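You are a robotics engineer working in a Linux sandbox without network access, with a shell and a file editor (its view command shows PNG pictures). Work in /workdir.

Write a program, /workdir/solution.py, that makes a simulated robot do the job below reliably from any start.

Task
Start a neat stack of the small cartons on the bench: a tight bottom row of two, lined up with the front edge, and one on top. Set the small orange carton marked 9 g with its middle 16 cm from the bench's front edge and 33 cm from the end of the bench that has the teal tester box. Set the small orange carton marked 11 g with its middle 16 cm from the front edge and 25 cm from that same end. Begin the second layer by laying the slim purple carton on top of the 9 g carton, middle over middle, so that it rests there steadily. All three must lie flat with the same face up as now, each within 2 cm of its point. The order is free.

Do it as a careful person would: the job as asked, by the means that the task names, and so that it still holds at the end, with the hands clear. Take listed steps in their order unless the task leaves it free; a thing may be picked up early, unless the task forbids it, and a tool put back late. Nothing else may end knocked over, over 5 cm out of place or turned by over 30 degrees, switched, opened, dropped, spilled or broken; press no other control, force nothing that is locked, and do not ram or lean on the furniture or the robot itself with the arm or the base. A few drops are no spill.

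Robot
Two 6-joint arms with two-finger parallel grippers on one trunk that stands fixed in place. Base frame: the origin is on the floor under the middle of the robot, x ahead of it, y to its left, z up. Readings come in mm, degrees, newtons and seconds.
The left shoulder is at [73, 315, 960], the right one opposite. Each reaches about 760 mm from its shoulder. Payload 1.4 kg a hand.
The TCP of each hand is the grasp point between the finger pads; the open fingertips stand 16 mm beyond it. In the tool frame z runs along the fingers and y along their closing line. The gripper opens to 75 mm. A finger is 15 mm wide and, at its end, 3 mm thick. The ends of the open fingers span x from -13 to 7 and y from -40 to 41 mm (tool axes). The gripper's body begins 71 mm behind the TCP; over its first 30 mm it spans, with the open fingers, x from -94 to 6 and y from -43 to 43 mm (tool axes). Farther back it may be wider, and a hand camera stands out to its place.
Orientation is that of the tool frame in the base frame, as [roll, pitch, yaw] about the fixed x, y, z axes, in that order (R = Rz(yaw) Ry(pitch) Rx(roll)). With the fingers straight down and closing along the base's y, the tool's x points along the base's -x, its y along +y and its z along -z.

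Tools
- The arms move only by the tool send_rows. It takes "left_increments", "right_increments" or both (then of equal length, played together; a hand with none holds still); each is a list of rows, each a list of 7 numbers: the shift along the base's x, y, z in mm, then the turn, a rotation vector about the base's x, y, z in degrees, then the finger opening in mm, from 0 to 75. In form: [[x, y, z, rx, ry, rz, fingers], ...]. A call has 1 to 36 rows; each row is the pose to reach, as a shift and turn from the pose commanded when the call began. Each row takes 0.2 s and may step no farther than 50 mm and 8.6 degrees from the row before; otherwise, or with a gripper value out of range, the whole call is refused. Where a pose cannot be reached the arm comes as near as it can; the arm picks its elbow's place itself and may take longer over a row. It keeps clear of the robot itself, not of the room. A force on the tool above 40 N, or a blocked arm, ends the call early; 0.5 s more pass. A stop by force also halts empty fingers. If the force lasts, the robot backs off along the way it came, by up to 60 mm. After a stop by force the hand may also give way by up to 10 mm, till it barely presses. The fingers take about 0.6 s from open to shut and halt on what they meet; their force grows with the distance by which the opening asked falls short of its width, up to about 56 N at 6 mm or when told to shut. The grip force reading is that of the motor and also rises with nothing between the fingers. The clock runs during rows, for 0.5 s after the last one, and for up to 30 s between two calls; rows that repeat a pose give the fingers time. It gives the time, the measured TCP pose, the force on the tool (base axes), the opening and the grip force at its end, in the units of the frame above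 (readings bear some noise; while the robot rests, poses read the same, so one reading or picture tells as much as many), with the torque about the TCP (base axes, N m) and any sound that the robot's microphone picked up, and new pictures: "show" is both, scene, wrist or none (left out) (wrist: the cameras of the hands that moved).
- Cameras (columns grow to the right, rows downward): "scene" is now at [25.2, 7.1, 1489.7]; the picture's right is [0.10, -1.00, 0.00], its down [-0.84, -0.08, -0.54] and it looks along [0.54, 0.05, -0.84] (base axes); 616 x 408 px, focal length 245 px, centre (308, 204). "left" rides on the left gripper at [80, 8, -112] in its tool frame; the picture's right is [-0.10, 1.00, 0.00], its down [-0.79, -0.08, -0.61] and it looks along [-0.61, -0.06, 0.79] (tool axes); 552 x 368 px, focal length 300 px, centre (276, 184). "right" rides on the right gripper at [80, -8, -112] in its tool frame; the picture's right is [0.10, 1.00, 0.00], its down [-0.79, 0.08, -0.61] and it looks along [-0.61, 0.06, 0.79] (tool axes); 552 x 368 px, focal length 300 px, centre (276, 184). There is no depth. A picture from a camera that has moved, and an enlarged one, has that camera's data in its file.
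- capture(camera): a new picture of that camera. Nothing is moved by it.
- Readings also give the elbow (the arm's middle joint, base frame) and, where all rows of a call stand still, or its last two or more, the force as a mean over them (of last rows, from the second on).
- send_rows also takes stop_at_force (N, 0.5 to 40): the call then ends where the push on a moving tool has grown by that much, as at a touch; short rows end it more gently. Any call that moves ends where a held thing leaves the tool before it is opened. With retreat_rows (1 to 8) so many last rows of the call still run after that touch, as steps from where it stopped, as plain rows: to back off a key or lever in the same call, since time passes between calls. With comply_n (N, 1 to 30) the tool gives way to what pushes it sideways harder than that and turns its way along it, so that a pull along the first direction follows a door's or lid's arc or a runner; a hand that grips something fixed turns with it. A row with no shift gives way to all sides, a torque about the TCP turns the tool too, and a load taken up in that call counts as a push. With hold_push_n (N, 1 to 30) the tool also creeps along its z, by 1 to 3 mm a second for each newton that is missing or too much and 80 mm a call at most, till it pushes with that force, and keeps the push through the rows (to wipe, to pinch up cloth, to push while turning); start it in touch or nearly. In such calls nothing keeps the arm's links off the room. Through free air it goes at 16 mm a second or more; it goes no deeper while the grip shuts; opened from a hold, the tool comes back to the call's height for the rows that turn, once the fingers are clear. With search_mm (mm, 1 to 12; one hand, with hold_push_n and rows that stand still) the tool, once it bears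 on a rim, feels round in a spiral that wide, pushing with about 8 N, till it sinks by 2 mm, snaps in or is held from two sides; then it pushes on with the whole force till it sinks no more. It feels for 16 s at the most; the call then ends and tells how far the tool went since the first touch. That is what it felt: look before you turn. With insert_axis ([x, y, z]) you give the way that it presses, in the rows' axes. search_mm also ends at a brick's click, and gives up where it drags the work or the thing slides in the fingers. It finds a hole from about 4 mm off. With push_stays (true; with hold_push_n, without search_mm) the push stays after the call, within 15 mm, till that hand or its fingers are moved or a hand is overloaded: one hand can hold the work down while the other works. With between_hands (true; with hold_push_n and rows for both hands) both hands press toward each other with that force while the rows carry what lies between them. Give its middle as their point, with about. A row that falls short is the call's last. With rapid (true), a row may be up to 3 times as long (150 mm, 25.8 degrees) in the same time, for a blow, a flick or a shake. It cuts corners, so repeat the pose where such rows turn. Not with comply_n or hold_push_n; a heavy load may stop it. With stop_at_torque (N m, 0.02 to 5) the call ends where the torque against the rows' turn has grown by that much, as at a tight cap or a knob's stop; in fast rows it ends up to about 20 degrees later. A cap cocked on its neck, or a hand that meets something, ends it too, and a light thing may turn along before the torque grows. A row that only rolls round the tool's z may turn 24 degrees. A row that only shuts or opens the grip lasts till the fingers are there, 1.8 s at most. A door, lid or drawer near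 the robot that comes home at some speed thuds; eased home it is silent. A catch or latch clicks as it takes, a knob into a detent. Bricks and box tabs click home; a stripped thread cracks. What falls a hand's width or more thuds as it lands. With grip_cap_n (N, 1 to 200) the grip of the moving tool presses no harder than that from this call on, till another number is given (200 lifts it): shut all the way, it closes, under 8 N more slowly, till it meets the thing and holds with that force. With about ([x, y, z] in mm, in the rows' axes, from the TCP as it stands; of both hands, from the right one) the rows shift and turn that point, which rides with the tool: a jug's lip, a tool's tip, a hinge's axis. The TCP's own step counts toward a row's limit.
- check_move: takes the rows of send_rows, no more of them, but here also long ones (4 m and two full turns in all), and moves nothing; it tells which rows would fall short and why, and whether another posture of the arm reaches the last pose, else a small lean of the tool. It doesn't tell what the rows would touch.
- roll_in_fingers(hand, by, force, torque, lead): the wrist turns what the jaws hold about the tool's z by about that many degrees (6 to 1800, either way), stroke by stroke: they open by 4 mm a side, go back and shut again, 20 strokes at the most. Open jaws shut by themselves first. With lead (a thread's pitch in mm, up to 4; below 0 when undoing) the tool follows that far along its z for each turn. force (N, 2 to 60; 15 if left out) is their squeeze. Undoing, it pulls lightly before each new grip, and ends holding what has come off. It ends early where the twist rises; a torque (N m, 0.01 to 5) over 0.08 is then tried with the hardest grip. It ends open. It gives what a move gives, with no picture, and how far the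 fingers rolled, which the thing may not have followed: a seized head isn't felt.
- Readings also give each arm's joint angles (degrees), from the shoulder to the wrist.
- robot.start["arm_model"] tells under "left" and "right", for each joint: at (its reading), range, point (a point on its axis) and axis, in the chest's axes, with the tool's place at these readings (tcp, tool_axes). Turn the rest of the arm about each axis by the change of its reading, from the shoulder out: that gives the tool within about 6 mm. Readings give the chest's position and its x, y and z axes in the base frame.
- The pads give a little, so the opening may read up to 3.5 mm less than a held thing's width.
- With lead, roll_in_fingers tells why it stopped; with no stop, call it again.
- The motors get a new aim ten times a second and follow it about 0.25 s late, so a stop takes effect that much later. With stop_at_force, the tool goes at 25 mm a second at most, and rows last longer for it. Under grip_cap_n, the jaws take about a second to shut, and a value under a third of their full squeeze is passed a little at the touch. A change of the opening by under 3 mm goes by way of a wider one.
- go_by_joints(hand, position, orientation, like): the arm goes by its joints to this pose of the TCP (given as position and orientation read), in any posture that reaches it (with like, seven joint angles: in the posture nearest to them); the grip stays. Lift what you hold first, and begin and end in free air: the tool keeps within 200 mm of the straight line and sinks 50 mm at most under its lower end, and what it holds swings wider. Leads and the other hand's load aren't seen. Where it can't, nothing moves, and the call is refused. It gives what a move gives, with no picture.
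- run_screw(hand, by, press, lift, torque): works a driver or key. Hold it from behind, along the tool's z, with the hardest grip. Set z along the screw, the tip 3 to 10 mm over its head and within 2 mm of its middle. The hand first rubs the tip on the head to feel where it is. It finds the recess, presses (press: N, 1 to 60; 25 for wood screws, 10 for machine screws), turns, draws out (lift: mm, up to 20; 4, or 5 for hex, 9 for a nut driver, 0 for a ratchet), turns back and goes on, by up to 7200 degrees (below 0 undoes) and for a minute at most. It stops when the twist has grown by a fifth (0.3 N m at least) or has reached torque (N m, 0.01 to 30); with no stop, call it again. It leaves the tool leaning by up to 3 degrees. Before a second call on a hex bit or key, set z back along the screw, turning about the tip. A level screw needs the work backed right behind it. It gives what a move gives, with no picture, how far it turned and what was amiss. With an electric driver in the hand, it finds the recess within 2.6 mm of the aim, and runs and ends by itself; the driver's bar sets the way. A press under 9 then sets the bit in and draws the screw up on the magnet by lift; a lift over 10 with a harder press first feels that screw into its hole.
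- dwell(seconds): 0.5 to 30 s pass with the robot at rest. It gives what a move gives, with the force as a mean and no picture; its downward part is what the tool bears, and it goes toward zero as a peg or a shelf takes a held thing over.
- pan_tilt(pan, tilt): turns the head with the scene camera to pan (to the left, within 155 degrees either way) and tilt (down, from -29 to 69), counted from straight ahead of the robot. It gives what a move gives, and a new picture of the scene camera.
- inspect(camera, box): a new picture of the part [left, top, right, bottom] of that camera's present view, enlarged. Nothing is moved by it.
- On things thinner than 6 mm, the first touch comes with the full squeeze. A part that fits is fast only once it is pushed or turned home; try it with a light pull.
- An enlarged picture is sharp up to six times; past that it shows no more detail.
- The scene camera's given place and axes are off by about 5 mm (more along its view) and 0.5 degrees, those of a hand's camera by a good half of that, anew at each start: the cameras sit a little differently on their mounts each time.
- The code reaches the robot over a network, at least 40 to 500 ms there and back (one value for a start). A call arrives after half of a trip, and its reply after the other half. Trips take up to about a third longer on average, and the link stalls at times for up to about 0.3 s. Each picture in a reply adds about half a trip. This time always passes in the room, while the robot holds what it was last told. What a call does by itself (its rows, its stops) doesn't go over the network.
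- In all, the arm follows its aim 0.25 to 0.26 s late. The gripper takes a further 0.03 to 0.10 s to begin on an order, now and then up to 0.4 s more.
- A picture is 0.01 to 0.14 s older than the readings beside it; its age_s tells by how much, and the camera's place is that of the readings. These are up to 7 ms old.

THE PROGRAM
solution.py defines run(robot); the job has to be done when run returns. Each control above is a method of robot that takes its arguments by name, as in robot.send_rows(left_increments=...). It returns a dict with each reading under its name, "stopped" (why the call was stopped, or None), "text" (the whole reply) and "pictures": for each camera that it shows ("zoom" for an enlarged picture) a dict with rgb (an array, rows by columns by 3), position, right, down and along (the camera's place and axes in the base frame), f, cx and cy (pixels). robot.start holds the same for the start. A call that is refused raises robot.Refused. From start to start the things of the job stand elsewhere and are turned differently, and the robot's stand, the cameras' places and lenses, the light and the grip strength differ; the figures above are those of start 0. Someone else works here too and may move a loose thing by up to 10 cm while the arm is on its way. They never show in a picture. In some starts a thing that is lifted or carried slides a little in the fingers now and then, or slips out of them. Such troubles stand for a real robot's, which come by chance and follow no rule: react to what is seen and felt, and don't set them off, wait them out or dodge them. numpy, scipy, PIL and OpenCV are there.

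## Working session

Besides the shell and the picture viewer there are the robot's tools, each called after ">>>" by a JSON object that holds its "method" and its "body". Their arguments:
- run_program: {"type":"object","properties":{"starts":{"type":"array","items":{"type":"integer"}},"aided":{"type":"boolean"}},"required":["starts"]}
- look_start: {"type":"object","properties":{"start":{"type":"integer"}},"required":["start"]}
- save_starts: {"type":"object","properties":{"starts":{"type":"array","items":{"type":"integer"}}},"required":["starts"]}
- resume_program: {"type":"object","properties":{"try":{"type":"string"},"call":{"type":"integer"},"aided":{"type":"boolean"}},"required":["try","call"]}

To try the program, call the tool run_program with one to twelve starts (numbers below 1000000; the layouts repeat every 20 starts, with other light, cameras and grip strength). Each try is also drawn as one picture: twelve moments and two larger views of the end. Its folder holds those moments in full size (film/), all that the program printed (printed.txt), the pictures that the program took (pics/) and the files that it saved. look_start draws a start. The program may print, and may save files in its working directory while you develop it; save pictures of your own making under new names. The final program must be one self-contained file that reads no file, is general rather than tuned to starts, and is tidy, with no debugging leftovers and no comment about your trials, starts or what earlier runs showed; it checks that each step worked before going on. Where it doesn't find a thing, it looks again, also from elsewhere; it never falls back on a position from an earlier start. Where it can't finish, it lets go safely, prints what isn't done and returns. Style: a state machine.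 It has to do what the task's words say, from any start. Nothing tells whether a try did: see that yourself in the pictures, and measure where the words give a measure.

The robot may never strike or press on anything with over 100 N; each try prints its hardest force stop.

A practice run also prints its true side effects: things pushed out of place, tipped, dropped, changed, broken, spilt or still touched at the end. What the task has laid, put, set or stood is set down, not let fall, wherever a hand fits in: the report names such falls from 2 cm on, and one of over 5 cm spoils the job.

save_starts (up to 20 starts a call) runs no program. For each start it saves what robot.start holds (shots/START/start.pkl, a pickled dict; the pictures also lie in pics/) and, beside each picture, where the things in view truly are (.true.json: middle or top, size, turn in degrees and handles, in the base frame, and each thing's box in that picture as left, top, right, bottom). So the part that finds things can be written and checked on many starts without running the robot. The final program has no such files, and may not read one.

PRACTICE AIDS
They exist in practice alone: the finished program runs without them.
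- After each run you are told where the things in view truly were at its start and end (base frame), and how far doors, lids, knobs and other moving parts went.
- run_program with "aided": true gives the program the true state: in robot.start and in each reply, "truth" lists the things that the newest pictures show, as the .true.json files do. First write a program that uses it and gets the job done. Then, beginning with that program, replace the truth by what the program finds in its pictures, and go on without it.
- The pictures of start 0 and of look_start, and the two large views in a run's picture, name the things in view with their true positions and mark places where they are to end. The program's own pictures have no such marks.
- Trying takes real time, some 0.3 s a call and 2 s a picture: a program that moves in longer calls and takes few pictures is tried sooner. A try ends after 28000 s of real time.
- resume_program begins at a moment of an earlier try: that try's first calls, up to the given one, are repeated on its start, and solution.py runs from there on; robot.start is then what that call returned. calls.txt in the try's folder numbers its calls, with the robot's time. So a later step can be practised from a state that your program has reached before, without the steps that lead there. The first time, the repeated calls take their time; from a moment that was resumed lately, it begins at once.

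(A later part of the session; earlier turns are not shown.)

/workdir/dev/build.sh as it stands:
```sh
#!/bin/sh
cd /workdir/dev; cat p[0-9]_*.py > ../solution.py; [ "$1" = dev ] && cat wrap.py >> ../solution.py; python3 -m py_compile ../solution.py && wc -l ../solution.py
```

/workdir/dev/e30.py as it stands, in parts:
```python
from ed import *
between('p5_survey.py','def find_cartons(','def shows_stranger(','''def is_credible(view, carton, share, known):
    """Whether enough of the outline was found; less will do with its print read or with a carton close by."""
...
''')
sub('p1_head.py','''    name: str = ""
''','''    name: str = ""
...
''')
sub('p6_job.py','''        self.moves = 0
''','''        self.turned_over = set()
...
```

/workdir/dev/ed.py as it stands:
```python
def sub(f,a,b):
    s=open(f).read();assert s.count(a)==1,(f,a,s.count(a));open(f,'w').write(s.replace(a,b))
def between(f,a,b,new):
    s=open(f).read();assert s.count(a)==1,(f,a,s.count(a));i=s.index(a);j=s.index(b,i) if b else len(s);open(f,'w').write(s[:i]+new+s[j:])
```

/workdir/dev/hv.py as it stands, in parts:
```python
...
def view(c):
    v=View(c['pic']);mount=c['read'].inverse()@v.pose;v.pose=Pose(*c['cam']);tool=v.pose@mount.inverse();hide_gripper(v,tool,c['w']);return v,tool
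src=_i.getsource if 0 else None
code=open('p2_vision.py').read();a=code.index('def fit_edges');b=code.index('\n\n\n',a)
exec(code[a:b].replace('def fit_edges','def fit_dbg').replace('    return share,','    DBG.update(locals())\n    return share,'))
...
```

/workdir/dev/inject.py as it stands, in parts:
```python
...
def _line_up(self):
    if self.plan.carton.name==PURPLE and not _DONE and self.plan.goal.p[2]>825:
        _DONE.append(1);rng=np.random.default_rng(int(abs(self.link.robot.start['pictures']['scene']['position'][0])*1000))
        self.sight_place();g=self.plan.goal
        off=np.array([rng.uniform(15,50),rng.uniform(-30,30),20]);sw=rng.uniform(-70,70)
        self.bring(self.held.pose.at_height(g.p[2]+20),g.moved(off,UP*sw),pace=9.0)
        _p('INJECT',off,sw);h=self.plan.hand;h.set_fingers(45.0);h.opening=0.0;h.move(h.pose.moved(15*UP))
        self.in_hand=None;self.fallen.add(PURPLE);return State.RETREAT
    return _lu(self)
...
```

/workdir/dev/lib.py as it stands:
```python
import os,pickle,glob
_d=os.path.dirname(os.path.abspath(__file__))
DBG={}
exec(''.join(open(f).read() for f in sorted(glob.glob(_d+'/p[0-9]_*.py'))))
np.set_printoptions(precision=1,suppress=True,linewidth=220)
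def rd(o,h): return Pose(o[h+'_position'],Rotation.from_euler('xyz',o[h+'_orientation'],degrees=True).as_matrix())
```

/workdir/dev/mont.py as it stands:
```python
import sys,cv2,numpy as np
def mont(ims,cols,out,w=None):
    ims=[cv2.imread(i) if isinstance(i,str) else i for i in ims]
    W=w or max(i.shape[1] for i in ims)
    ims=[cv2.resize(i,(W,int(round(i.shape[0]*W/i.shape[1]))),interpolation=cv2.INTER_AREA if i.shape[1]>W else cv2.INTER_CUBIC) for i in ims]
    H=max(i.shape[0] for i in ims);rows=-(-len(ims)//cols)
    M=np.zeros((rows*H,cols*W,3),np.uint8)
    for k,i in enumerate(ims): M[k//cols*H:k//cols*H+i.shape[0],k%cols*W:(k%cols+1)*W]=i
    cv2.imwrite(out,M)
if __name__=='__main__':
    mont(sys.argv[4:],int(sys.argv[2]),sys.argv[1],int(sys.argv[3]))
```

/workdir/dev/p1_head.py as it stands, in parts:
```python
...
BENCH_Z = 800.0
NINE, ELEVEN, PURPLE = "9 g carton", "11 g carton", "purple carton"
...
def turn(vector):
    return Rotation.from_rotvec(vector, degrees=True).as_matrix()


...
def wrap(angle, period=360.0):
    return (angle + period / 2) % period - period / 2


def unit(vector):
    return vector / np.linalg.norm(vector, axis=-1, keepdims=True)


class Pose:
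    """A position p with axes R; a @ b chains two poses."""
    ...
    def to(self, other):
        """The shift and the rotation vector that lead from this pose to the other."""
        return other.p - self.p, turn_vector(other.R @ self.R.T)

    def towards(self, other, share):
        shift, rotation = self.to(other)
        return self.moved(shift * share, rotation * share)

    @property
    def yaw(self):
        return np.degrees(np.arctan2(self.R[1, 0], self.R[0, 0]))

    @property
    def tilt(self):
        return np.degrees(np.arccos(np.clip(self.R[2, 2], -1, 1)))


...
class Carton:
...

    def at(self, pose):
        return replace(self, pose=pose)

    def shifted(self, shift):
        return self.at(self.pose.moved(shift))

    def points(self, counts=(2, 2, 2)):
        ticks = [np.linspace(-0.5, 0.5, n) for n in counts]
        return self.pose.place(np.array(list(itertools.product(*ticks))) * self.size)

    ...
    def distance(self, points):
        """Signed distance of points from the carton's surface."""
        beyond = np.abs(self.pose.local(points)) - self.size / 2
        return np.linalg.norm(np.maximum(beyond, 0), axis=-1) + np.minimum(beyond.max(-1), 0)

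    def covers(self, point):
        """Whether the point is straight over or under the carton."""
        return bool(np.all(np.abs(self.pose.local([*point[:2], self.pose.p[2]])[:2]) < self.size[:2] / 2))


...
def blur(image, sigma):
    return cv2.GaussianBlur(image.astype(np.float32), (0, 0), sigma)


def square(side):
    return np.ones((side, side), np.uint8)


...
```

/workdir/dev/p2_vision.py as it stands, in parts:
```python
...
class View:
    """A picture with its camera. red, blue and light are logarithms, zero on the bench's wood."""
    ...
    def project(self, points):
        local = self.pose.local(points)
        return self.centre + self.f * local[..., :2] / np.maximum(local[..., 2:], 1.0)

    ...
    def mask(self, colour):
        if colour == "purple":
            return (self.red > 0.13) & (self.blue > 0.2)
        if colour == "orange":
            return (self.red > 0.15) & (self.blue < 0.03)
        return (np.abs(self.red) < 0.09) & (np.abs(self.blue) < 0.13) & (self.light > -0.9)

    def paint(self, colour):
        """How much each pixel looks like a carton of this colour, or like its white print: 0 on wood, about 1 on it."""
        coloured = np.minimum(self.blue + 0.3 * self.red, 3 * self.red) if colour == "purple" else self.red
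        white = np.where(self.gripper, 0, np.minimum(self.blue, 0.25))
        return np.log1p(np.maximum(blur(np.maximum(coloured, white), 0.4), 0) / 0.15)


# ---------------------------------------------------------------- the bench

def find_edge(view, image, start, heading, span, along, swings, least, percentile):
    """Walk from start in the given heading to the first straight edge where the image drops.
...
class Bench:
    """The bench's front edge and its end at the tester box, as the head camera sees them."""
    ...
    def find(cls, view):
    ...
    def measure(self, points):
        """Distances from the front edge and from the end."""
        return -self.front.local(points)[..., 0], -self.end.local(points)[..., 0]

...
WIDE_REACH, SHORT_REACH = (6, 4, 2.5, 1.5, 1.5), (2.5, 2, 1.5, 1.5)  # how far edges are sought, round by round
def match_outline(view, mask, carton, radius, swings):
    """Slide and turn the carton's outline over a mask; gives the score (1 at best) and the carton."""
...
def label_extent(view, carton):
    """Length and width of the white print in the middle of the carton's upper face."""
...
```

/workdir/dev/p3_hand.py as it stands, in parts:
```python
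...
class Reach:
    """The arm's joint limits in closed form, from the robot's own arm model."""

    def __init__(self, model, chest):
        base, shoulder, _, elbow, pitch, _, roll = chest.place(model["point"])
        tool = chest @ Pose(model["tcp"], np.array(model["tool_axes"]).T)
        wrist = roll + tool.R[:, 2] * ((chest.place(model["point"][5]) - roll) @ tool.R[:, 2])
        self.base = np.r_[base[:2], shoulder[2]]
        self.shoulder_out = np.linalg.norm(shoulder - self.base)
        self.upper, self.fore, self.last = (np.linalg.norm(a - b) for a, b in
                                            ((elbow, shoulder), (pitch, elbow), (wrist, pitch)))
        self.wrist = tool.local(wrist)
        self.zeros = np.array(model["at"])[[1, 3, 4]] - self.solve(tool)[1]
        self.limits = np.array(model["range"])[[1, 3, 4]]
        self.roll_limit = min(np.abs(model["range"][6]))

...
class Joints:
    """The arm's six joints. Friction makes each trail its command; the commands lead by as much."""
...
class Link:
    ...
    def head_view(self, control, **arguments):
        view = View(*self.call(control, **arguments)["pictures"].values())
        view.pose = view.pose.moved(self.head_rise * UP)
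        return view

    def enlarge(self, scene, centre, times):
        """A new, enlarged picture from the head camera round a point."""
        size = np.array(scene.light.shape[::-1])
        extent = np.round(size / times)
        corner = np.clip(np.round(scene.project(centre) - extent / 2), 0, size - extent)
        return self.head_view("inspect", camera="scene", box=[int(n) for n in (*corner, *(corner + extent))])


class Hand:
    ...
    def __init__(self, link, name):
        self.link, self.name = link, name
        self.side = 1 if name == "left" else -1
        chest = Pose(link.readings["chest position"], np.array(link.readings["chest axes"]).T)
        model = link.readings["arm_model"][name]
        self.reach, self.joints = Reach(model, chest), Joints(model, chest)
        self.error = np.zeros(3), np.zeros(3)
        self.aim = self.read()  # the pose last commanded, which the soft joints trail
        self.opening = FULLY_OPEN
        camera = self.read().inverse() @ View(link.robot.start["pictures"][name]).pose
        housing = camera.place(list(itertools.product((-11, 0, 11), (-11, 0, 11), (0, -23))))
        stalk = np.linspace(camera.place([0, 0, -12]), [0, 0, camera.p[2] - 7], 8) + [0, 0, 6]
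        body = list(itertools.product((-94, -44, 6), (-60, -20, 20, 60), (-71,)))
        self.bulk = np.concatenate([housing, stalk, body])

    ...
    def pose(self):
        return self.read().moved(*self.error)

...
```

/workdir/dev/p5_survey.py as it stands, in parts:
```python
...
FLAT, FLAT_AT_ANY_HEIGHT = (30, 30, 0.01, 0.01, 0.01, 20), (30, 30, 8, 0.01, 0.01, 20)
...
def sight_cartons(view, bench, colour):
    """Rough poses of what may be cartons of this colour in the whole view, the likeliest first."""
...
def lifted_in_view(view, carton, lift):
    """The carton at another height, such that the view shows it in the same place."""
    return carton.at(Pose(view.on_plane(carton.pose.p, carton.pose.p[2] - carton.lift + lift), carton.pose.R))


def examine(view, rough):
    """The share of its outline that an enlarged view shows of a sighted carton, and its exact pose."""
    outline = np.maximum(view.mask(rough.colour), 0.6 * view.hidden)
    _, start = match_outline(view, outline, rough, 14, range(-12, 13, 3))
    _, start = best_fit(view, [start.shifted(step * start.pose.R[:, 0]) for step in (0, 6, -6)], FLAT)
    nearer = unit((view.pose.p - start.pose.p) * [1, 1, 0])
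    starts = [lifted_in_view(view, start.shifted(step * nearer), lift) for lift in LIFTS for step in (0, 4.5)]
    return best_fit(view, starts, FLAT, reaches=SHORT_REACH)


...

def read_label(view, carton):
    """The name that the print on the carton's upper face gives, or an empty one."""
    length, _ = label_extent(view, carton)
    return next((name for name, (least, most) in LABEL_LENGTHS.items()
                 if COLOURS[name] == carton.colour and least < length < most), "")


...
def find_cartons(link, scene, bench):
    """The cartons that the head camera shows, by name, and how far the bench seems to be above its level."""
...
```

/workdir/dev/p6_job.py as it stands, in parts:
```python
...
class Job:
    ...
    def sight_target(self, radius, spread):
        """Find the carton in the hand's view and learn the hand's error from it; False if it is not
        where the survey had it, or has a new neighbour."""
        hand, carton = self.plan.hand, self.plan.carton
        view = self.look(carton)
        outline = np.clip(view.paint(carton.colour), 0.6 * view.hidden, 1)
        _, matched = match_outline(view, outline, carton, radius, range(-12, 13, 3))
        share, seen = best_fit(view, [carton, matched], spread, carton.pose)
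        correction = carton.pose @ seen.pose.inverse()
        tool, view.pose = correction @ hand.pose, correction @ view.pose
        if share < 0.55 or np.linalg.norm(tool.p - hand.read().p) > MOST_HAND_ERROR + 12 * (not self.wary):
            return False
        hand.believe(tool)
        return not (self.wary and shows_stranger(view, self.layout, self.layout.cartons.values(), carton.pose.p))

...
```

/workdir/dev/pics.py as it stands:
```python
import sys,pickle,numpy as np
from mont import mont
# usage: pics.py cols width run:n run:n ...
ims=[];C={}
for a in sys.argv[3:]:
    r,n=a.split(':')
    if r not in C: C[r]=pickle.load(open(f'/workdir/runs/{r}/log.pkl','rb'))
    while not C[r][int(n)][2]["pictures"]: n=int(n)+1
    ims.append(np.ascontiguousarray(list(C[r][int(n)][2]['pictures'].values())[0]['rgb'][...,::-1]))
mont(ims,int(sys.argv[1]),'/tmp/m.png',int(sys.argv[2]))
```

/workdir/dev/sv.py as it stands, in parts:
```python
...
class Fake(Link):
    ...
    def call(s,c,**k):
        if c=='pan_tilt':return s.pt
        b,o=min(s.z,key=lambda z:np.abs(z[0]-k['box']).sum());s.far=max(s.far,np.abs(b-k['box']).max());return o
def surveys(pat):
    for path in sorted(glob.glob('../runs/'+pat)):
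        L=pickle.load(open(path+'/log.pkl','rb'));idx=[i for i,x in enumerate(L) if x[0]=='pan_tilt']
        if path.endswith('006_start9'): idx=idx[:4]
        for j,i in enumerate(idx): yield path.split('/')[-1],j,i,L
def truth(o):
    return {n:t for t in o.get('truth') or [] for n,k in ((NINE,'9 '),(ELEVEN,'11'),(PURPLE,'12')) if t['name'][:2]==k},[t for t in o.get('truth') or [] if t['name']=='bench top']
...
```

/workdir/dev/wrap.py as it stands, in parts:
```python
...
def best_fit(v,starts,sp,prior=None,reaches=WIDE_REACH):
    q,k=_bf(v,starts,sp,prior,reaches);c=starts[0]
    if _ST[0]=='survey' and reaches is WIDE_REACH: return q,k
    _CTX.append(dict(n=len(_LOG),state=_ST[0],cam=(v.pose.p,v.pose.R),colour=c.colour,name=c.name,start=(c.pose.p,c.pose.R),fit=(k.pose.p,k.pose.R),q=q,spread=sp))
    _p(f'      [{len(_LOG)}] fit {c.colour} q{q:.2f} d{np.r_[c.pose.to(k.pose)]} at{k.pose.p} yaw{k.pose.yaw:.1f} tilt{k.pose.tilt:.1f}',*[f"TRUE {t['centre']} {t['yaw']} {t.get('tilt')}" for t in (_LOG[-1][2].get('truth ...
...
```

View /workdir/runs/011_start62/film.png

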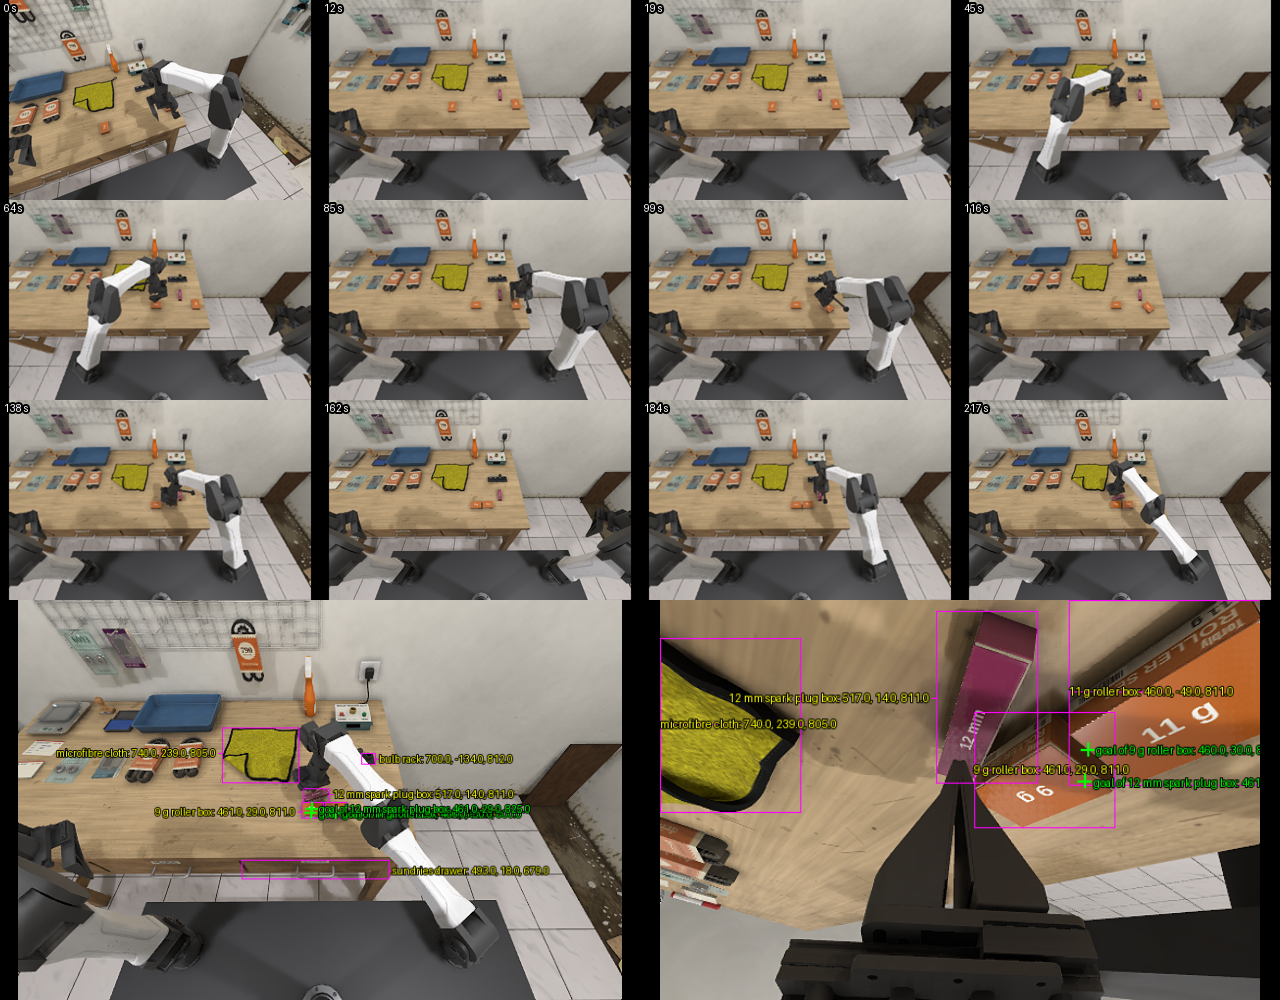

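```bash
cd /workdir/dev; cat > t28.py <<'EOF'
import pickle,glob,numpy as np,sys
R=[]
for p in sorted(glob.glob('../runs/0*/log.pkl')):
    if int(p.split('/')[2][:3])<7: continue
    L=pickle.load(open(p,'rb'))
    for i,(c,k,o) in enumerate(L):
        if c=='send_rows':
            h='left' if 'left_increments' in k else 'right'
            R.append((p.split('/')[2],i,o[h+'_joint angles'][3],np.linalg.norm(o[h+'_wrist_force']),o[h+'_position'][2],bool(o['stopped']) and 'held thing' not in o['stopped'],'stop_at_force' in k,o['stopped']))
pickle.dump(R,open('/tmp/elbow.pkl','wb'))
E=np.array([r[2] for r in R]);F=np.array([r[3] for r in R])
for a,b in((0,20),(20,25),(25,30),(30,35),(35,40),(40,45),(45,50),(50,60),(60,70),(70,90),(90,180)):
    m=(E>=a)&(E<b)
    if m.any():print(a,b,m.sum(),'F med %.0f 90%% %.0f max %.0f'%(np.median(F[m]),np.percentile(F[m],90),F[m].max()),sorted({r[0] for r,x in zip(R,m) if x})[:8] if b<=40 else '')
for r in R:
    if r[5]:print(r[:5],r[6],r[7][:90])
EOF
python3 t28.py; cat t9.py; python3 - <<'EOF'
import sys;sys.path.insert(0,'/workdir/dev')
from lib import *
L=pickle.load(open('/workdir/runs/011_start62/log.pkl','rb'));s=L[0][2]
r=Reach(s['arm_model']['right'],Pose(s['chest position'],np.array(s['chest axes']).T));print(vars(r))
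EOF
```

```text
0 20 3 F med 3 90% 5 max 5 ['011_start65', '011_start69']
20 25 2 F med 7 90% 8 max 8 ['011_start65', '011_start69']
25 30 9 F med 2 90% 17 max 34 ['008_start28', '011_start62', '011_start65', '011_start69']
30 35 5 F med 4 90% 6 max 7 ['007_start16', '007_start17', '008_start16', '011_start66']
35 40 8 F med 4 90% 8 max 9 ['007_start16', '008_start28', '008_start34', '010_start54', '010_start56', '010_start57', '011_start71']
40 45 14 F med 4 90% 9 max 15 
45 50 45 F med 4 90% 8 max 14 
50 60 205 F med 4 90% 8 max 15 
60 70 503 F med 4 90% 7 max 15 
70 90 670 F med 4 90% 6 max 12 
90 180 866 F med 3 90% 5 max 9 
('011_start62', 100, 27.0, np.float64(12.74284112747232), 846.1) False stopped in row 31 (right hand): the force on the tool passed its limit at 40 N (the readin
('011_start62', 103, 26.9, np.float64(2.2759613353482084), 859.3) False stopped in row 3 (right hand): the force on the tool passed its limit at 40 N (the reading
('011_start62', 104, 25.4, np.float64(2.2671568097509267), 871.5) False stopped in row 4 (right hand): the force on the tool passed its limit at 40 N (the reading
from lib import *
import json,time,types
class Free:
    def distance(s,P): return np.full(P.shape[:-1],500.)
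for i in range(20):
    s=pickle.load(open(f'../shots/{i}/start.pkl','rb'));th={}
    for c in ['scene','left','right']:
        for t in json.load(open(f'../shots/{i}/pics/000_{c}.true.json'))['things']:th.setdefault(t['name'],t)
    link=Link(types.SimpleNamespace(start=s));hands=[Hand(link,h) for h in('left','right')]
    top=np.array(th['bench top']['top']);b=Bench(Pose.level(top-[400,0,0],180),Pose.level(top-[0,800,0],-90))
    C={n:Carton(col,Pose.level([*th[k]['centre'][:2],800+SIZES[col][2]/2],0),n) for n,col,k in((NINE,'orange','9 g roller box'),(ELEVEN,'orange','11 g roller box'),(PURPLE,'purple','12 mm spark plug box'))}
    L=Layout(b,C,Free());line=f'{i:2d}';t0=time.time();P=Planner(hands)
    for k in range(6):
        w=[n for n in C if not L.in_place(n,5,4)]
        if not w:break
        p=P.next_move(L,w)
        if p is None:line+=' NONE';break
        tool=p.carton.pose@p.grip;lean=np.degrees(np.arccos(-tool.R[2,2]));f=lambda a:'%.0f,%.0f'%tuple(a[:2])
        line+=f" | {p.carton.name[:2]} {p.hand.name[0]} c{p.cost:.1f} L{lean:.0f} s{(p.grip.place(FINGERTIP))[0]:.0f} h{p.route[0].p[2]-811:.0f} st{f(p.route[-1].p-p.goal.p)} b{f(p.route[7].p-(p.route[0].p+p.route[-1].p)/2)} m{p.hand.margin(tool):.0f}"
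        L=L.after(p.carton.name,p.goal)
    print(line,'%.1fs'%(time.time()-t0))
r=hands[1].reach;print(r.upper,r.fore,r.last,r.wrist,r.zeros,r.shoulder_out)
{'base': array([  59.8, -300.2,  960.1]), 'shoulder_out': np.float64(20.00849979519704), 'upper': np.float64(263.9837314119035), 'fore': np.float64(252.27021263292738), 'last': np.float64(74.04097037144533), 'wrist': array([ -44. ,    0. , -166.2]), 'zeros': array([ 90. ,  13.8, -13.8]), 'limits': array([[-88., 118.],
       [  2., 175.],
       [-88.,  88.]]), 'roll_limit': np.float64(118.0)}
```

```bash
cd /workdir/dev; cat > e31.py <<'EOF'
from ed import *
sub('p3_hand.py','''
    def __init__(self, model, chest):
        self.at, self.limits, points, axes = (np.array(model[key])[self.MOVING] for key in ("at", "range", "point", "axis"))
''','''    LEAST_BEND = 16.0  # with a straighter elbow the friction reads as a force that stops the arm

    def __init__(self, model, chest, straight_elbow):
        self.at, self.limits, points, axes = (np.array(model[key], float)[self.MOVING]
                                              for key in ("at", "range", "point", "axis"))
        self.limits[2, 0] = straight_elbow + self.LEAST_BEND
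''')
sub('p3_hand.py','''        self.reach, self.joints = Reach(model, chest), Joints(model, chest)
''','''        self.reach = Reach(model, chest)
        self.joints = Joints(model, chest, self.reach.zeros[1])
''')
EOF
PYTHONPATH=. python3 e31.py; ./build.sh dev; cat lib.py; python3 - <<'EOF'
import pickle
for r,n in (('60',89),('64',81),('66',87),('63',91),('69',86),('65',102),('71',90),('71',129)):
    L=pickle.load(open(f'/workdir/runs/011_start{r}/log.pkl','rb'))
    print(r,[(i,L[i][0][:3]) for i in range(n-2,min(n+4,len(L)))],[t for t in L[n-1][2]['truth'] if t['name'][:2]=='12'])
EOF
python3 pics.py 4 420 011_start60:89 011_start64:81 011_start66:87 011_start63:91 011_start69:86 011_start65:102 011_start71:90 011_start71:129
```

```text
1493 ../solution.py
import os,pickle,glob
_d=os.path.dirname(os.path.abspath(__file__))
DBG={}
exec(''.join(open(f).read() for f in sorted(glob.glob(_d+'/p[0-9]_*.py'))))
np.set_printoptions(precision=1,suppress=True,linewidth=220)
def rd(o,h): return Pose(o[h+'_position'],Rotation.from_euler('xyz',o[h+'_orientation'],degrees=True).as_matrix())
60 [(87, 'sen'), (88, 'pan'), (89, 'ins'), (90, 'ins'), (91, 'ins'), (92, 'sen')] [{'name': '12 mm spark plug box', 'centre': [503.0, 89.0, 825.0], 'size': [86.0, 23.0, 23.0], 'yaw': 64.0, 'tilt': 28, 'foot_top_z': [800.0, 849.0]}]
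64 [(79, 'sen'), (80, 'pan'), (81, 'ins'), (82, 'ins'), (83, 'ins'), (84, 'sen')] [{'name': '12 mm spark plug box', 'centre': [505.0, -9.0, 825.0], 'size': [86.0, 23.0, 23.0], 'yaw': -135.0, 'tilt': 22, 'foot_top_z': [800.0, 850.0]}]
66 [(85, 'sen'), (86, 'pan'), (87, 'ins'), (88, 'ins'), (89, 'ins'), (90, 'sen')] [{'name': '12 mm spark plug box', 'centre': [512.0, -27.0, 824.0], 'size': [86.0, 23.0, 23.0], 'yaw': -147.0, 'tilt': 18, 'foot_top_z': [800.0, 848.0]}]
63 [(89, 'sen'), (90, 'pan'), (91, 'ins'), (92, 'ins'), (93, 'sen'), (94, 'sen')] [{'name': '12 mm spark plug box', 'centre': [475.0, -53.0, 811.0], 'size': [86.0, 23.0, 23.0], 'yaw': -98.0, 'tilt': 90, 'foot_top_z': [800.0, 823.0]}]
69 [(84, 'sen'), (85, 'pan'), (86, 'ins'), (87, 'ins'), (88, 'ins'), (89, 'ins')] [{'name': '12 mm spark plug box', 'centre': [515.0, 28.0, 811.0], 'size': [86.0, 23.0, 23.0], 'yaw': -83.0, 'tilt': 90, 'foot_top_z': [800.0, 823.0]}]
65 [(100, 'sen'), (101, 'pan'), (102, 'ins'), (103, 'ins'), (104, 'ins')] [{'name': '12 mm spark plug box', 'centre': [502.0, 36.0, 811.0], 'size': [86.0, 23.0, 23.0], 'yaw': -81.0, 'tilt': 0, 'foot_top_z': [800.0, 823.0]}]
71 [(88, 'sen'), (89, 'pan'), (90, 'ins'), (91, 'ins'), (92, 'ins'), (93, 'ins')] [{'name': '12 mm spark plug box', 'centre': [521.0, -32.0, 811.0], 'size': [86.0, 23.0, 23.0], 'yaw': -79.0, 'tilt': 90, 'foot_top_z': [800.0, 823.0]}]
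71 [(127, 'sen'), (128, 'pan'), (129, 'ins'), (130, 'ins'), (131, 'ins'), (132, 'ins')] [{'name': '12 mm spark plug box', 'centre': [461.0, -18.0, 833.0], 'size': [86.0, 23.0, 23.0], 'yaw': -90.0, 'tilt': 90, 'foot_top_z': [822.0, 845.0]}]
```

View /tmp/m.png

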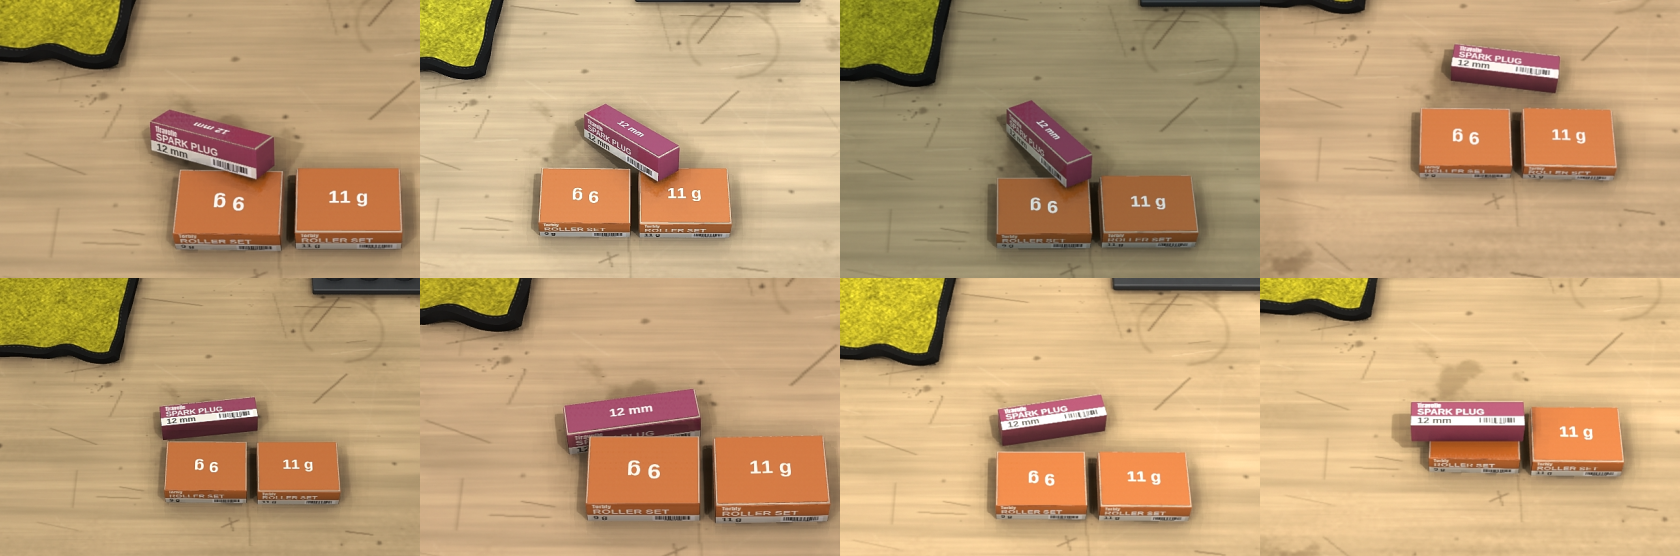

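```bash
cd /workdir/dev; cat > e32.py <<'EOF'
from ed import *
between('p5_survey.py','def examine(','def read_label(','''def grounded(view, carton):
    """The carton moved along the line of sight until its lowest corner is on the bench."""
    return lifted_in_view(view, carton, carton.lift + BENCH_Z - carton.points()[:, 2].min())


def fit_flat(view, rough):
    outline = np.maximum(view.mask(rough.colour), 0.6 * view.hidden)
    _, start = match_outline(view, outline, rough, 14, range(-12, 13, 3))
    _, start = best_fit(view, [start.shifted(step * start.pose.R[:, 0]) for step in (0, 6, -6)], FLAT)
    nearer = unit((view.pose.p - start.pose.p) * [1, 1, 0])
    starts = [lifted_in_view(view, start.shifted(step * nearer), lift) for lift in LIFTS for step in (0, 4.5)]
    return best_fit(view, starts, FLAT, reaches=SHORT_REACH)


def fit_leaning(view, rough):
    outline = np.clip(view.paint(rough.colour), 0.6 * view.hidden, 1)
    slants = (Pose(np.zeros(3), turn([roll, pitch, 0])) for roll in (0, 20, -20) for pitch in (18, -18))
    starts = [match_outline(view, outline, grounded(view, rough.at(rough.pose @ slant)), 14, range(-18, 19, 6))[1]
              for slant in slants]
    _, start = best_fit(view, starts, LEANING)
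    return best_fit(view, [grounded(view, start)], LEANING, reaches=SHORT_REACH)


def examine(view, rough):
    """The share of its outline that an enlarged view shows of a sighted carton, and its exact pose."""
    share, carton = fit_flat(view, rough)
    if share < 0.7:
        leaning_share, leaning = fit_leaning(view, rough)
        if leaning_share > share + 0.2 and leaning.leans:
            return leaning_share, leaning
    return share, carton


def supported(view, carton, known):
    """The carton on the bench or, if that place is taken, on another one; None if neither can be."""
    if carton.leans:
        return carton
    for lift in LIFTS:
        resting = lifted_in_view(view, carton, lift)
        free = all(other.distance(resting.points((12, 8, 3))).min() > -4 for other in known)
        if free and (lift == 0 or any(other.covers(resting.pose.p) for other in known)):
            return resting
    return None


''')
sub('p5_survey.py','''LIFTS = ''','''LEANING = (30, 30, 1, 20, 20, 20)
LIFTS = ''')
sub('p1_head.py','''    def at(self, pose):
        return replace''','''    @property
    def leans(self):
        return self.pose.tilt > 8

    def at(self, pose):
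        return replace''')
EOF
PYTHONPATH=. python3 e32.py; cat > t29.py <<'EOF'
from sv import *
import lib
from mont import mont
ims=[]
def draw(o,v,cs):
    im=cv2.resize(np.ascontiguousarray(list(o['pictures'].values())[0]['rgb'][...,::-1]),None,fx=2,fy=2)
    for c,col in cs:
        P=(v.project(c.points())+.25)*2
        for a,b in itertools.combinations(range(8),2):
            if bin(a^b).count('1')==1:cv2.line(im,tuple(P[a].astype(int)),tuple(P[b].astype(int)),col,1,cv2.LINE_AA)
    m=((v.project(cs[0][0].pose.p))*2).astype(int);return im[max(0,m[1]-170):m[1]+170,max(0,m[0]-220):m[0]+220]
for run,j,i,L in surveys(sys.argv[1]):
    if j==0:
        f=Fake(L,i,0);sc=f.head_view('pan_tilt');b=Bench.find(sc);rise=-find_cartons(f,sc,b)[1]
    T,B=truth(L[i][2])
    if PURPLE not in T or not T[PURPLE].get('tilt'):continue
    f=Fake(L,i,rise);sc=f.head_view('pan_tilt');b=Bench.find(sc)
    if b is None: print(run,i,'no bench');continue
    S=sight_cartons(sc,b,'purple')
    if not S: print(run,i,'not sighted');continue
    v=f.enlarge(sc,S[0].pose.p,6);q,c=fit_flat(v,S[0]);q2,c2=fit_leaning(v,S[0]);t=T[PURPLE];B=B[0];bc=np.array(B.get('centre',B.get('top')))
    k=c2 if t['tilt']<60 else c
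    ff,fe=b.measure(k.pose.p);e=np.array([ff-(t['centre'][0]-bc[0]+400),fe-(t['centre'][1]-bc[1]+800),k.pose.p[2]-t['centre'][2],wrap(k.pose.yaw-b.front.yaw-t['yaw'],180)])
    print(run,i,'flat %.2f lean %.2f tilt %.0f true %s'%(q,q2,c2.pose.tilt,t['tilt']),e,np.array(label_extent(v,k)),f.far)
    ims.append(draw(L[i+1][2],v,[(c,(255,255,0)),(c2,(0,255,0))]))
mont(ims[:20],5,'/tmp/m.png',330)
EOF
time python3 t29.py '011_*'
```

```text
011_start60 88 flat 0.52 lean 1.00 tilt 27 true 28 [ 2.3  3.8 -2.1  1. ] [26.5  6.2] 0
011_start60 94 flat 0.49 lean 1.00 tilt 27 true 28 [ 2.3  3.4 -1.9  1. ] [26.8  6.2] 0
011_start60 98 flat 0.55 lean 1.00 tilt 27 true 28 [ 2.   2.1 -2.2  1. ] [26.5  6. ] 0
011_start60 104 flat 0.52 lean 1.00 tilt 26 true 28 [ 2.8  3.5 -2.   1.4] [26.5  6.2] 0
011_start63 90 not sighted
011_start63 95 flat 0.82 lean 0.93 tilt 31 true 90 [2.5 1.7 0.5 0.3] [39.5 11. ] 0
011_start63 122 flat 0.74 lean 0.71 tilt 5 true 90 [ 14.   -1.8 -21.5   0.3] [39.2 12.2] 0
011_start63 128 flat 0.94 lean 0.64 tilt 2 true 90 [ 0.5 -1.9  0.5  0.2] [39.5 11.8] 0
011_start64 80 flat 0.35 lean 1.00 tilt 20 true 22 [1.  1.7 0.6 0.7] [26.5  5.5] 0
011_start64 86 flat 0.34 lean 0.99 tilt 20 true 22 [0.7 1.9 0.6 0.6] [26.5  5.5] 0
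011_start64 90 flat 0.38 lean 1.00 tilt 20 true 22 [0.5 1.4 0.9 0.6] [26.5  5.5] 0
011_start64 96 flat 0.42 lean 1.00 tilt 20 true 22 [0.8 2.5 0.8 0.6] [26.5  5.8] 0
011_start66 86 flat 0.42 lean 0.99 tilt 17 true 18 [2.1 2.  0.4 0.2] [27.   6.2] 0
011_start66 92 flat 0.46 lean 1.00 tilt 18 true 18 [1.1 1.9 0.6 0.1] [27.   6.2] 0
011_start66 96 flat 0.44 lean 1.00 tilt 17 true 18 [1.4 1.4 0.5 0.3] [27.   6.2] 0
011_start66 102 flat 0.46 lean 0.99 tilt 17 true 18 [1.4 2.7 0.5 0.4] [26.8  6.2] 0
011_start69 85 flat 1.00 lean 1.00 tilt 1 true 90 [0.4 1.  0.5 0.5] [39.5 11.5] 0
011_start69 112 flat 1.00 lean 0.75 tilt 10 true 90 [0.2 0.3 0.5 0.7] [39.5 11.8] 0
011_start71 89 flat 0.99 lean 0.99 tilt 1 true 90 [ 1.9  2.3  0.5 -0.4] [39.5 11.8] 0
011_start71 98 flat 1.00 lean 1.00 tilt 1 true 90 [1.4 1.4 0.5 0.4] [39.5 12. ] 0
011_start71 128 flat 0.74 lean 0.64 tilt 4 true 90 [ 16.    3.8 -21.5   0.3] [39.5 14.5] 0
011_start71 136 flat 0.74 lean 0.69 tilt 5 true 90 [ 16.3   0.  -21.5   0.4] [39.2 12.2] 0
011_start71 140 flat 0.74 lean 0.64 tilt 9 true 90 [ 15.8   3.2 -21.5   0.3] [39.5 14.4] 0
011_start71 148 flat 0.73 lean 0.69 tilt 3 true 90 [ 16.1  -0.8 -21.5   0.3] [39.2 12.2] 0
real	1m37.969s
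user	0m56.219s
sys	0m11.361s
```

```bash
cd /workdir/dev; cat > t30.py <<'EOF'
from sv import *
from mont import mont
ims=[]
for r,i in (('63',90),('69',85),('71',89),('71',128),('63',122)):
    L=pickle.load(open(f'../runs/011_start{r}/log.pkl','rb'));pic=list(L[i][2]['pictures'].values())[0];v=View(pic);T,B=truth(L[i][2])
    m=v.project(np.array(T[PURPLE]['centre'])).astype(int);w=np.s_[m[1]-20:m[1]+20,m[0]-30:m[0]+30]
    up=lambda a:cv2.resize(a,None,fx=5,fy=5,interpolation=cv2.INTER_NEAREST)
    g=lambda a:up(cv2.cvtColor((np.clip(a[w],0,1)*255).astype(np.uint8),cv2.COLOR_GRAY2BGR))
    ims+=[up(np.ascontiguousarray(pic['rgb'][w][...,::-1])),g(v.mask('purple')*1.),g(v.paint('purple')),g(v.paint('orange'))]
mont(ims,4,'/tmp/m.png',300)
EOF
python3 t30.py
```

```text
(no output)
```

View /tmp/m.png

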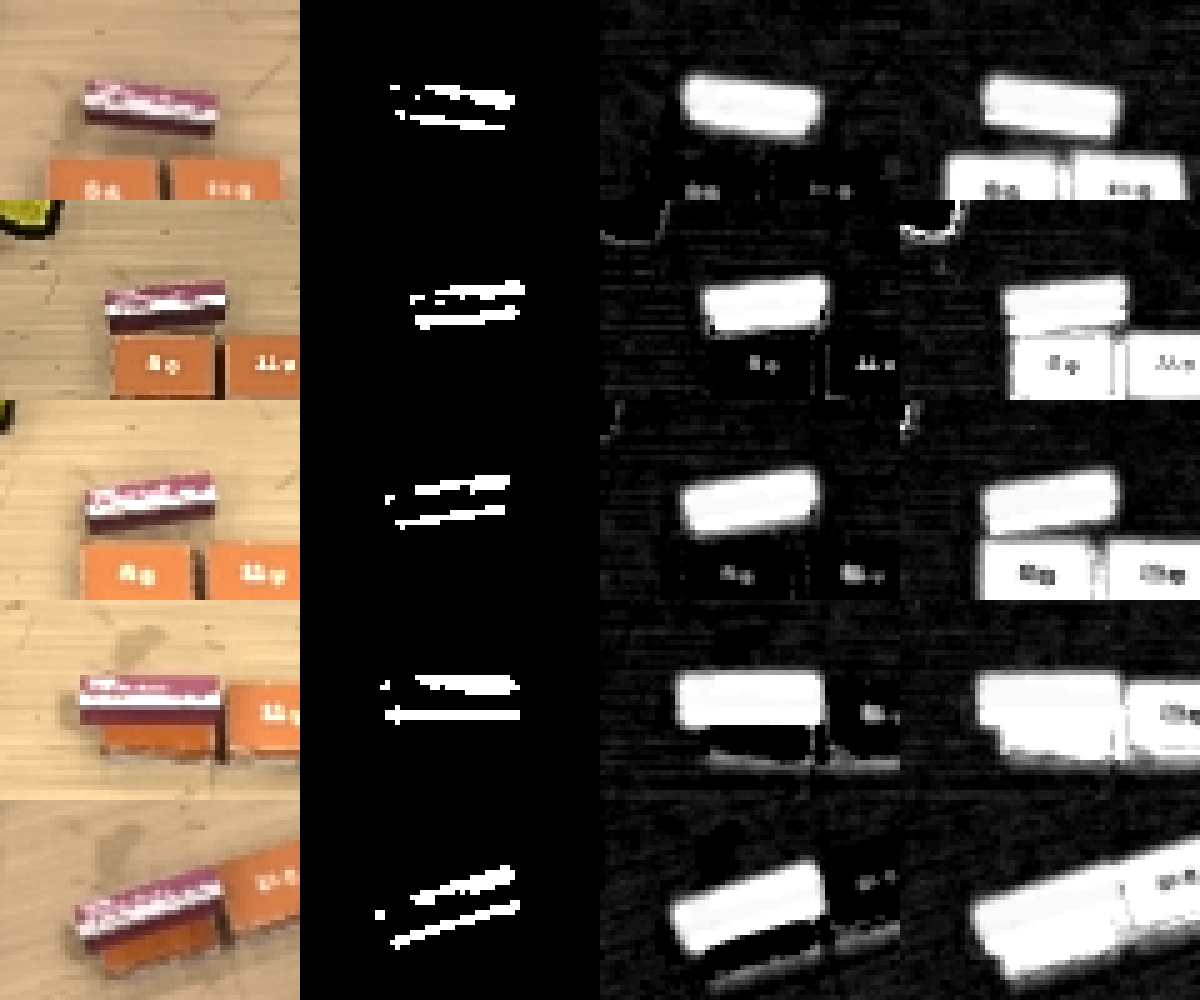

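```bash
cd /workdir/dev; cat > e33.py <<'EOF'
from ed import *
sub('p2_vision.py','''            return (self.red > 0.13) & (self.blue > 0.2)
''','''            stripes = ((self.red > 0.13) & (self.blue > 0.2)).astype(np.uint8)  # its sides have a white band
            return cv2.morphologyEx(stripes, cv2.MORPH_CLOSE, square(7)) > 0
''')
sub('p2_vision.py','''        return np.log1p(np.maximum(blur(np.maximum(coloured, white), 0.4), 0) / 0.15)
''','''        return np.log1p(np.maximum(blur(np.maximum(coloured, white), 0.4), 0) / 0.15)

    def likelihood(self, colour):
        """From 0 to 1, whether a carton of this colour is at each pixel; where that is hidden, it may be."""
        return np.where(self.hidden, 0.6, np.minimum(self.paint(colour), 1))
''')
sub('p5_survey.py','''    outline = np.maximum(view.mask(rough.colour), 0.6 * view.hidden)
    _, start = match_outline(view, outline, rough,''','''    _, start = match_outline(view, view.likelihood(rough.colour), rough,''')
sub('p5_survey.py','''    outline = np.clip(view.paint(rough.colour), 0.6 * view.hidden, 1)
''','''    outline = view.likelihood(rough.colour)
''')
sub('p6_job.py','''        outline = np.clip(view.paint(carton.colour), 0.6 * view.hidden, 1)
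        _, matched = match_outline(view, outline, carton,''','''        _, matched = match_outline(view, view.likelihood(carton.colour), carton,''')
EOF
PYTHONPATH=. python3 e33.py; rm -f /tmp/rough.pkl; nproc; (python3 t29.py '011_start6[39]' ; python3 t29.py '011_start71') > /tmp/a.txt 2>&1 & cd /workdir/dev; python3 t22.py '009_*' > /tmp/b.txt 2>&1 & cd /workdir/dev; python3 t22.py '010_*' > /tmp/c.txt 2>&1; wait; cat /tmp/a.txt /tmp/b.txt /tmp/c.txt; cat t20.py
```

```text
2
011_start63 90 flat 0.92 lean 0.93 tilt 31 true 90 [2.  0.2 0.5 0.2] [39.5 10.8] 18
011_start63 95 flat 0.82 lean 0.88 tilt 5 true 90 [2.6 1.6 0.5 0.3] [39.5 11. ] 1
011_start63 122 flat 0.74 lean 0.65 tilt 32 true 90 [ 13.9   2.8 -21.5   0.3] [39.5 14.5] 0
011_start63 128 flat 0.94 lean 0.64 tilt 2 true 90 [ 0.5 -1.9  0.5  0.2] [39.5 11.8] 0
011_start69 85 flat 1.00 lean 0.92 tilt 28 true 90 [0.4 1.  0.5 0.5] [39.5 11.5] 0
011_start69 112 flat 1.00 lean 0.74 tilt 11 true 90 [0.2 0.5 0.5 0.7] [39.5 11.8] 0
011_start71 89 flat 0.99 lean 0.99 tilt 1 true 90 [ 1.8  2.3  0.5 -0.4] [39.5 11.8] 0
011_start71 98 flat 1.00 lean 1.00 tilt 1 true 90 [1.3 1.4 0.5 0.4] [39.5 12. ] 1
011_start71 128 flat 0.74 lean 0.59 tilt 8 true 90 [ 16.   -0.7 -21.5   0.3] [39.2 12.5] 1
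011_start71 136 flat 0.74 lean 0.68 tilt 5 true 90 [ 16.3   0.1 -21.5   0.4] [39.2 12.2] 1
011_start71 140 flat 0.74 lean 0.64 tilt 9 true 90 [ 15.8   3.2 -21.5   0.4] [39.5 14.4] 0
011_start71 148 flat 0.73 lean 0.69 tilt 2 true 90 [ 16.1   3.5 -21.5   0.3] [39.5 14.2] 0
alone 14 mean [1.5 1.7 0.  0. ] sd [0.6 0.9 0.  0.2] max [2.6 4.2 0.  0.5]
row 30 mean [ 1.1  1.8  0.  -0. ] sd [0.6 1.1 0.  0.3] max [2.5 4.6 0.  0.5]
covered 10 mean [ 1.  1.  0. -0.] sd [0.4 0.6 0.  0.4] max [1.7 2.2 0.  0.8]
top 10 mean [1.1 0.7 0.5 0. ] sd [0.4 0.9 0.  0.2] max [1.7 1.8 0.5 0.4]
orange [0.62, 0.64, 0.69, 0.69, 0.7, 0.72, 0.74, 0.76, 0.76, 0.78, 0.8, 0.8, 0.8, 0.82, 0.82, 0.82, 0.83, 0.84, 0.85, 0.86, 0.87, 0.87, 0.89, 0.89, 0.9, 0.91, 0.91, 0.91, 0.91, 0.92]
purple [0.73, 0.73, 0.74, 0.75, 0.77, 0.79, 0.8, 0.89, 0.93, 0.94, 0.94, 0.94, 0.94, 0.94, 0.94, 0.95, 0.95, 0.95, 0.96, 0.96, 0.96, 0.96, 0.96, 0.97, 0.97, 0.97, 0.97, 0.97, 0.97, 0.97]
alone 11 mean [ 1.3  2.1  0.  -0.1] sd [0.7 1.1 0.  0.4] max [2.9 4.  0.  0.7]
row 33 mean [ 1.1  2.   0.  -0. ] sd [0.6 1.2 0.  0.3] max [2.1 4.  0.  0.9]
covered 11 mean [1.2 1.9 0.  0.1] sd [0.5 1.  0.  0.3] max [2.2 4.  0.  0.8]
top 11 mean [1.4 1.5 0.5 0. ] sd [0.5 1.7 0.  0.2] max [2.  3.5 0.5 0.4]
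 odd ('010_start59', 92, 'purple carton', 'top') [ 0.8 -3.3  0.5  0. ]
orange [0.63, 0.65, 0.67, 0.69, 0.71, 0.74, 0.76, 0.79, 0.79, 0.8, 0.81, 0.81, 0.82, 0.82, 0.83, 0.83, 0.83, 0.83, 0.83, 0.83, 0.84, 0.84, 0.85, 0.85, 0.86, 0.87, 0.87, 0.88, 0.88, 0.89]
purple [0.75, 0.88, 0.89, 0.9, 0.91, 0.91, 0.92, 0.92, 0.92, 0.94, 0.94, 0.94, 0.94, 0.95, 0.95, 0.95, 0.95, 0.95, 0.96, 0.96, 0.96, 0.96, 0.97, 0.97, 0.97, 0.97, 0.97, 0.97, 0.97, 0.97]
from hv import *
import sys
CS=[dict(c,read=Pose(*c['read'])) for c in pickle.load(open('/tmp/cases2.pkl','rb')) if c['state'] in('approach','grasp')]
def cartons(c): return {n:Carton(COLOURS[n],Pose.level(p,y),n) for n,(p,y) in c['layout'].items()}
rng=np.random.default_rng(0);R=[];prev=None
for c in CS:
    v,tool=view(c);K=cartons(c);k=K.pop(c['name']);first=c['state']=='approach' and not(prev and prev['run']==c['run'] and prev['state']=='approach' and c['n']-prev['n']<=3);prev=c
    if c['truth']is None or np.linalg.norm(np.array(c['truth']['centre'])-k.pose.p)>18: moved=True
    else: moved=False
    gh=v.hidden.copy();hide_neighbours(v,k,K.values())
    sp=(20,20,10,4,4,10) if first else (6,6,5,2,2,3)
    _,m=match_outline(v,np.maximum(np.minimum(v.paint(k.colour),1),.6*v.hidden),k,40 if first else 14,range(-12,13,3) if first else range(-6,7,3))
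    q,f=best_fit(v,[m,k] if first else [k,m],sp,k.pose)
    ref=max([fit_edges(v,s,k.pose,sp) for s in [k.at(Pose(*c['fit']))]+[k.at(f.pose.moved(rng.normal(size=3)*(5,5,3),UP*rng.normal()*2)) for _ in range(5)]],key=lambda x:x[0])
    tcp=lambda g:(k.pose@g.pose.inverse()@tool).p
    R.append(dict(c=c,q=q,rq=ref[0],d=np.linalg.norm(tcp(ref[1])-tcp(f)),jump=np.linalg.norm(tcp(f)-tool.p),rot=np.linalg.norm(k.pose.to(f.pose)[1]),moved=moved,st='first' if first else c['state'],f=(f.pose.p,f.pose.R),sp=sp))
for col in('orange','purple'):
  for st in('first','approach','grasp'):
    A=[r for r in R if r['c']['colour']==col and r['st']==st and not r['moved']];g=lambda k,p:np.round(np.percentile([r[k] for r in A],p),2).tolist()
    print(col,st,len(A),'q',g('q',(0,5,50)),'jump',g('jump',(50,90,100)),'rot',g('rot',(50,90,100)),'worse than ref',[(r['c']['run'][2:],r['c']['n'],round(r['q'],2),round(r['rq'],2),round(r['d'],1)) for r in A if r['d']>2.5 and r['rq']>r['q']-.02])
print('moved',[(r['st'],round(r['q'],2),round(r['jump'])) for r in R if r['moved']])
R=[r for r in R if not r['moved']];R.sort(key=lambda r:r['q']);ims=[];seen=set()
for r in R:
    c=r['c']
    if (c['run'],c['colour']) in seen: continue
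    seen.add((c['run'],c['colour']));v,tool=view(c);K=cartons(c);k=K.pop(c['name']);hide_neighbours(v,k,K.values())
    q,f=fit_dbg(v,k.at(Pose(*r['f'])),k.pose,r['sp'],(1.5,));ims.append(draw(c,v,f))
    if len(ims)==8:break
mont(ims,4,'/tmp/m.png',400)
```

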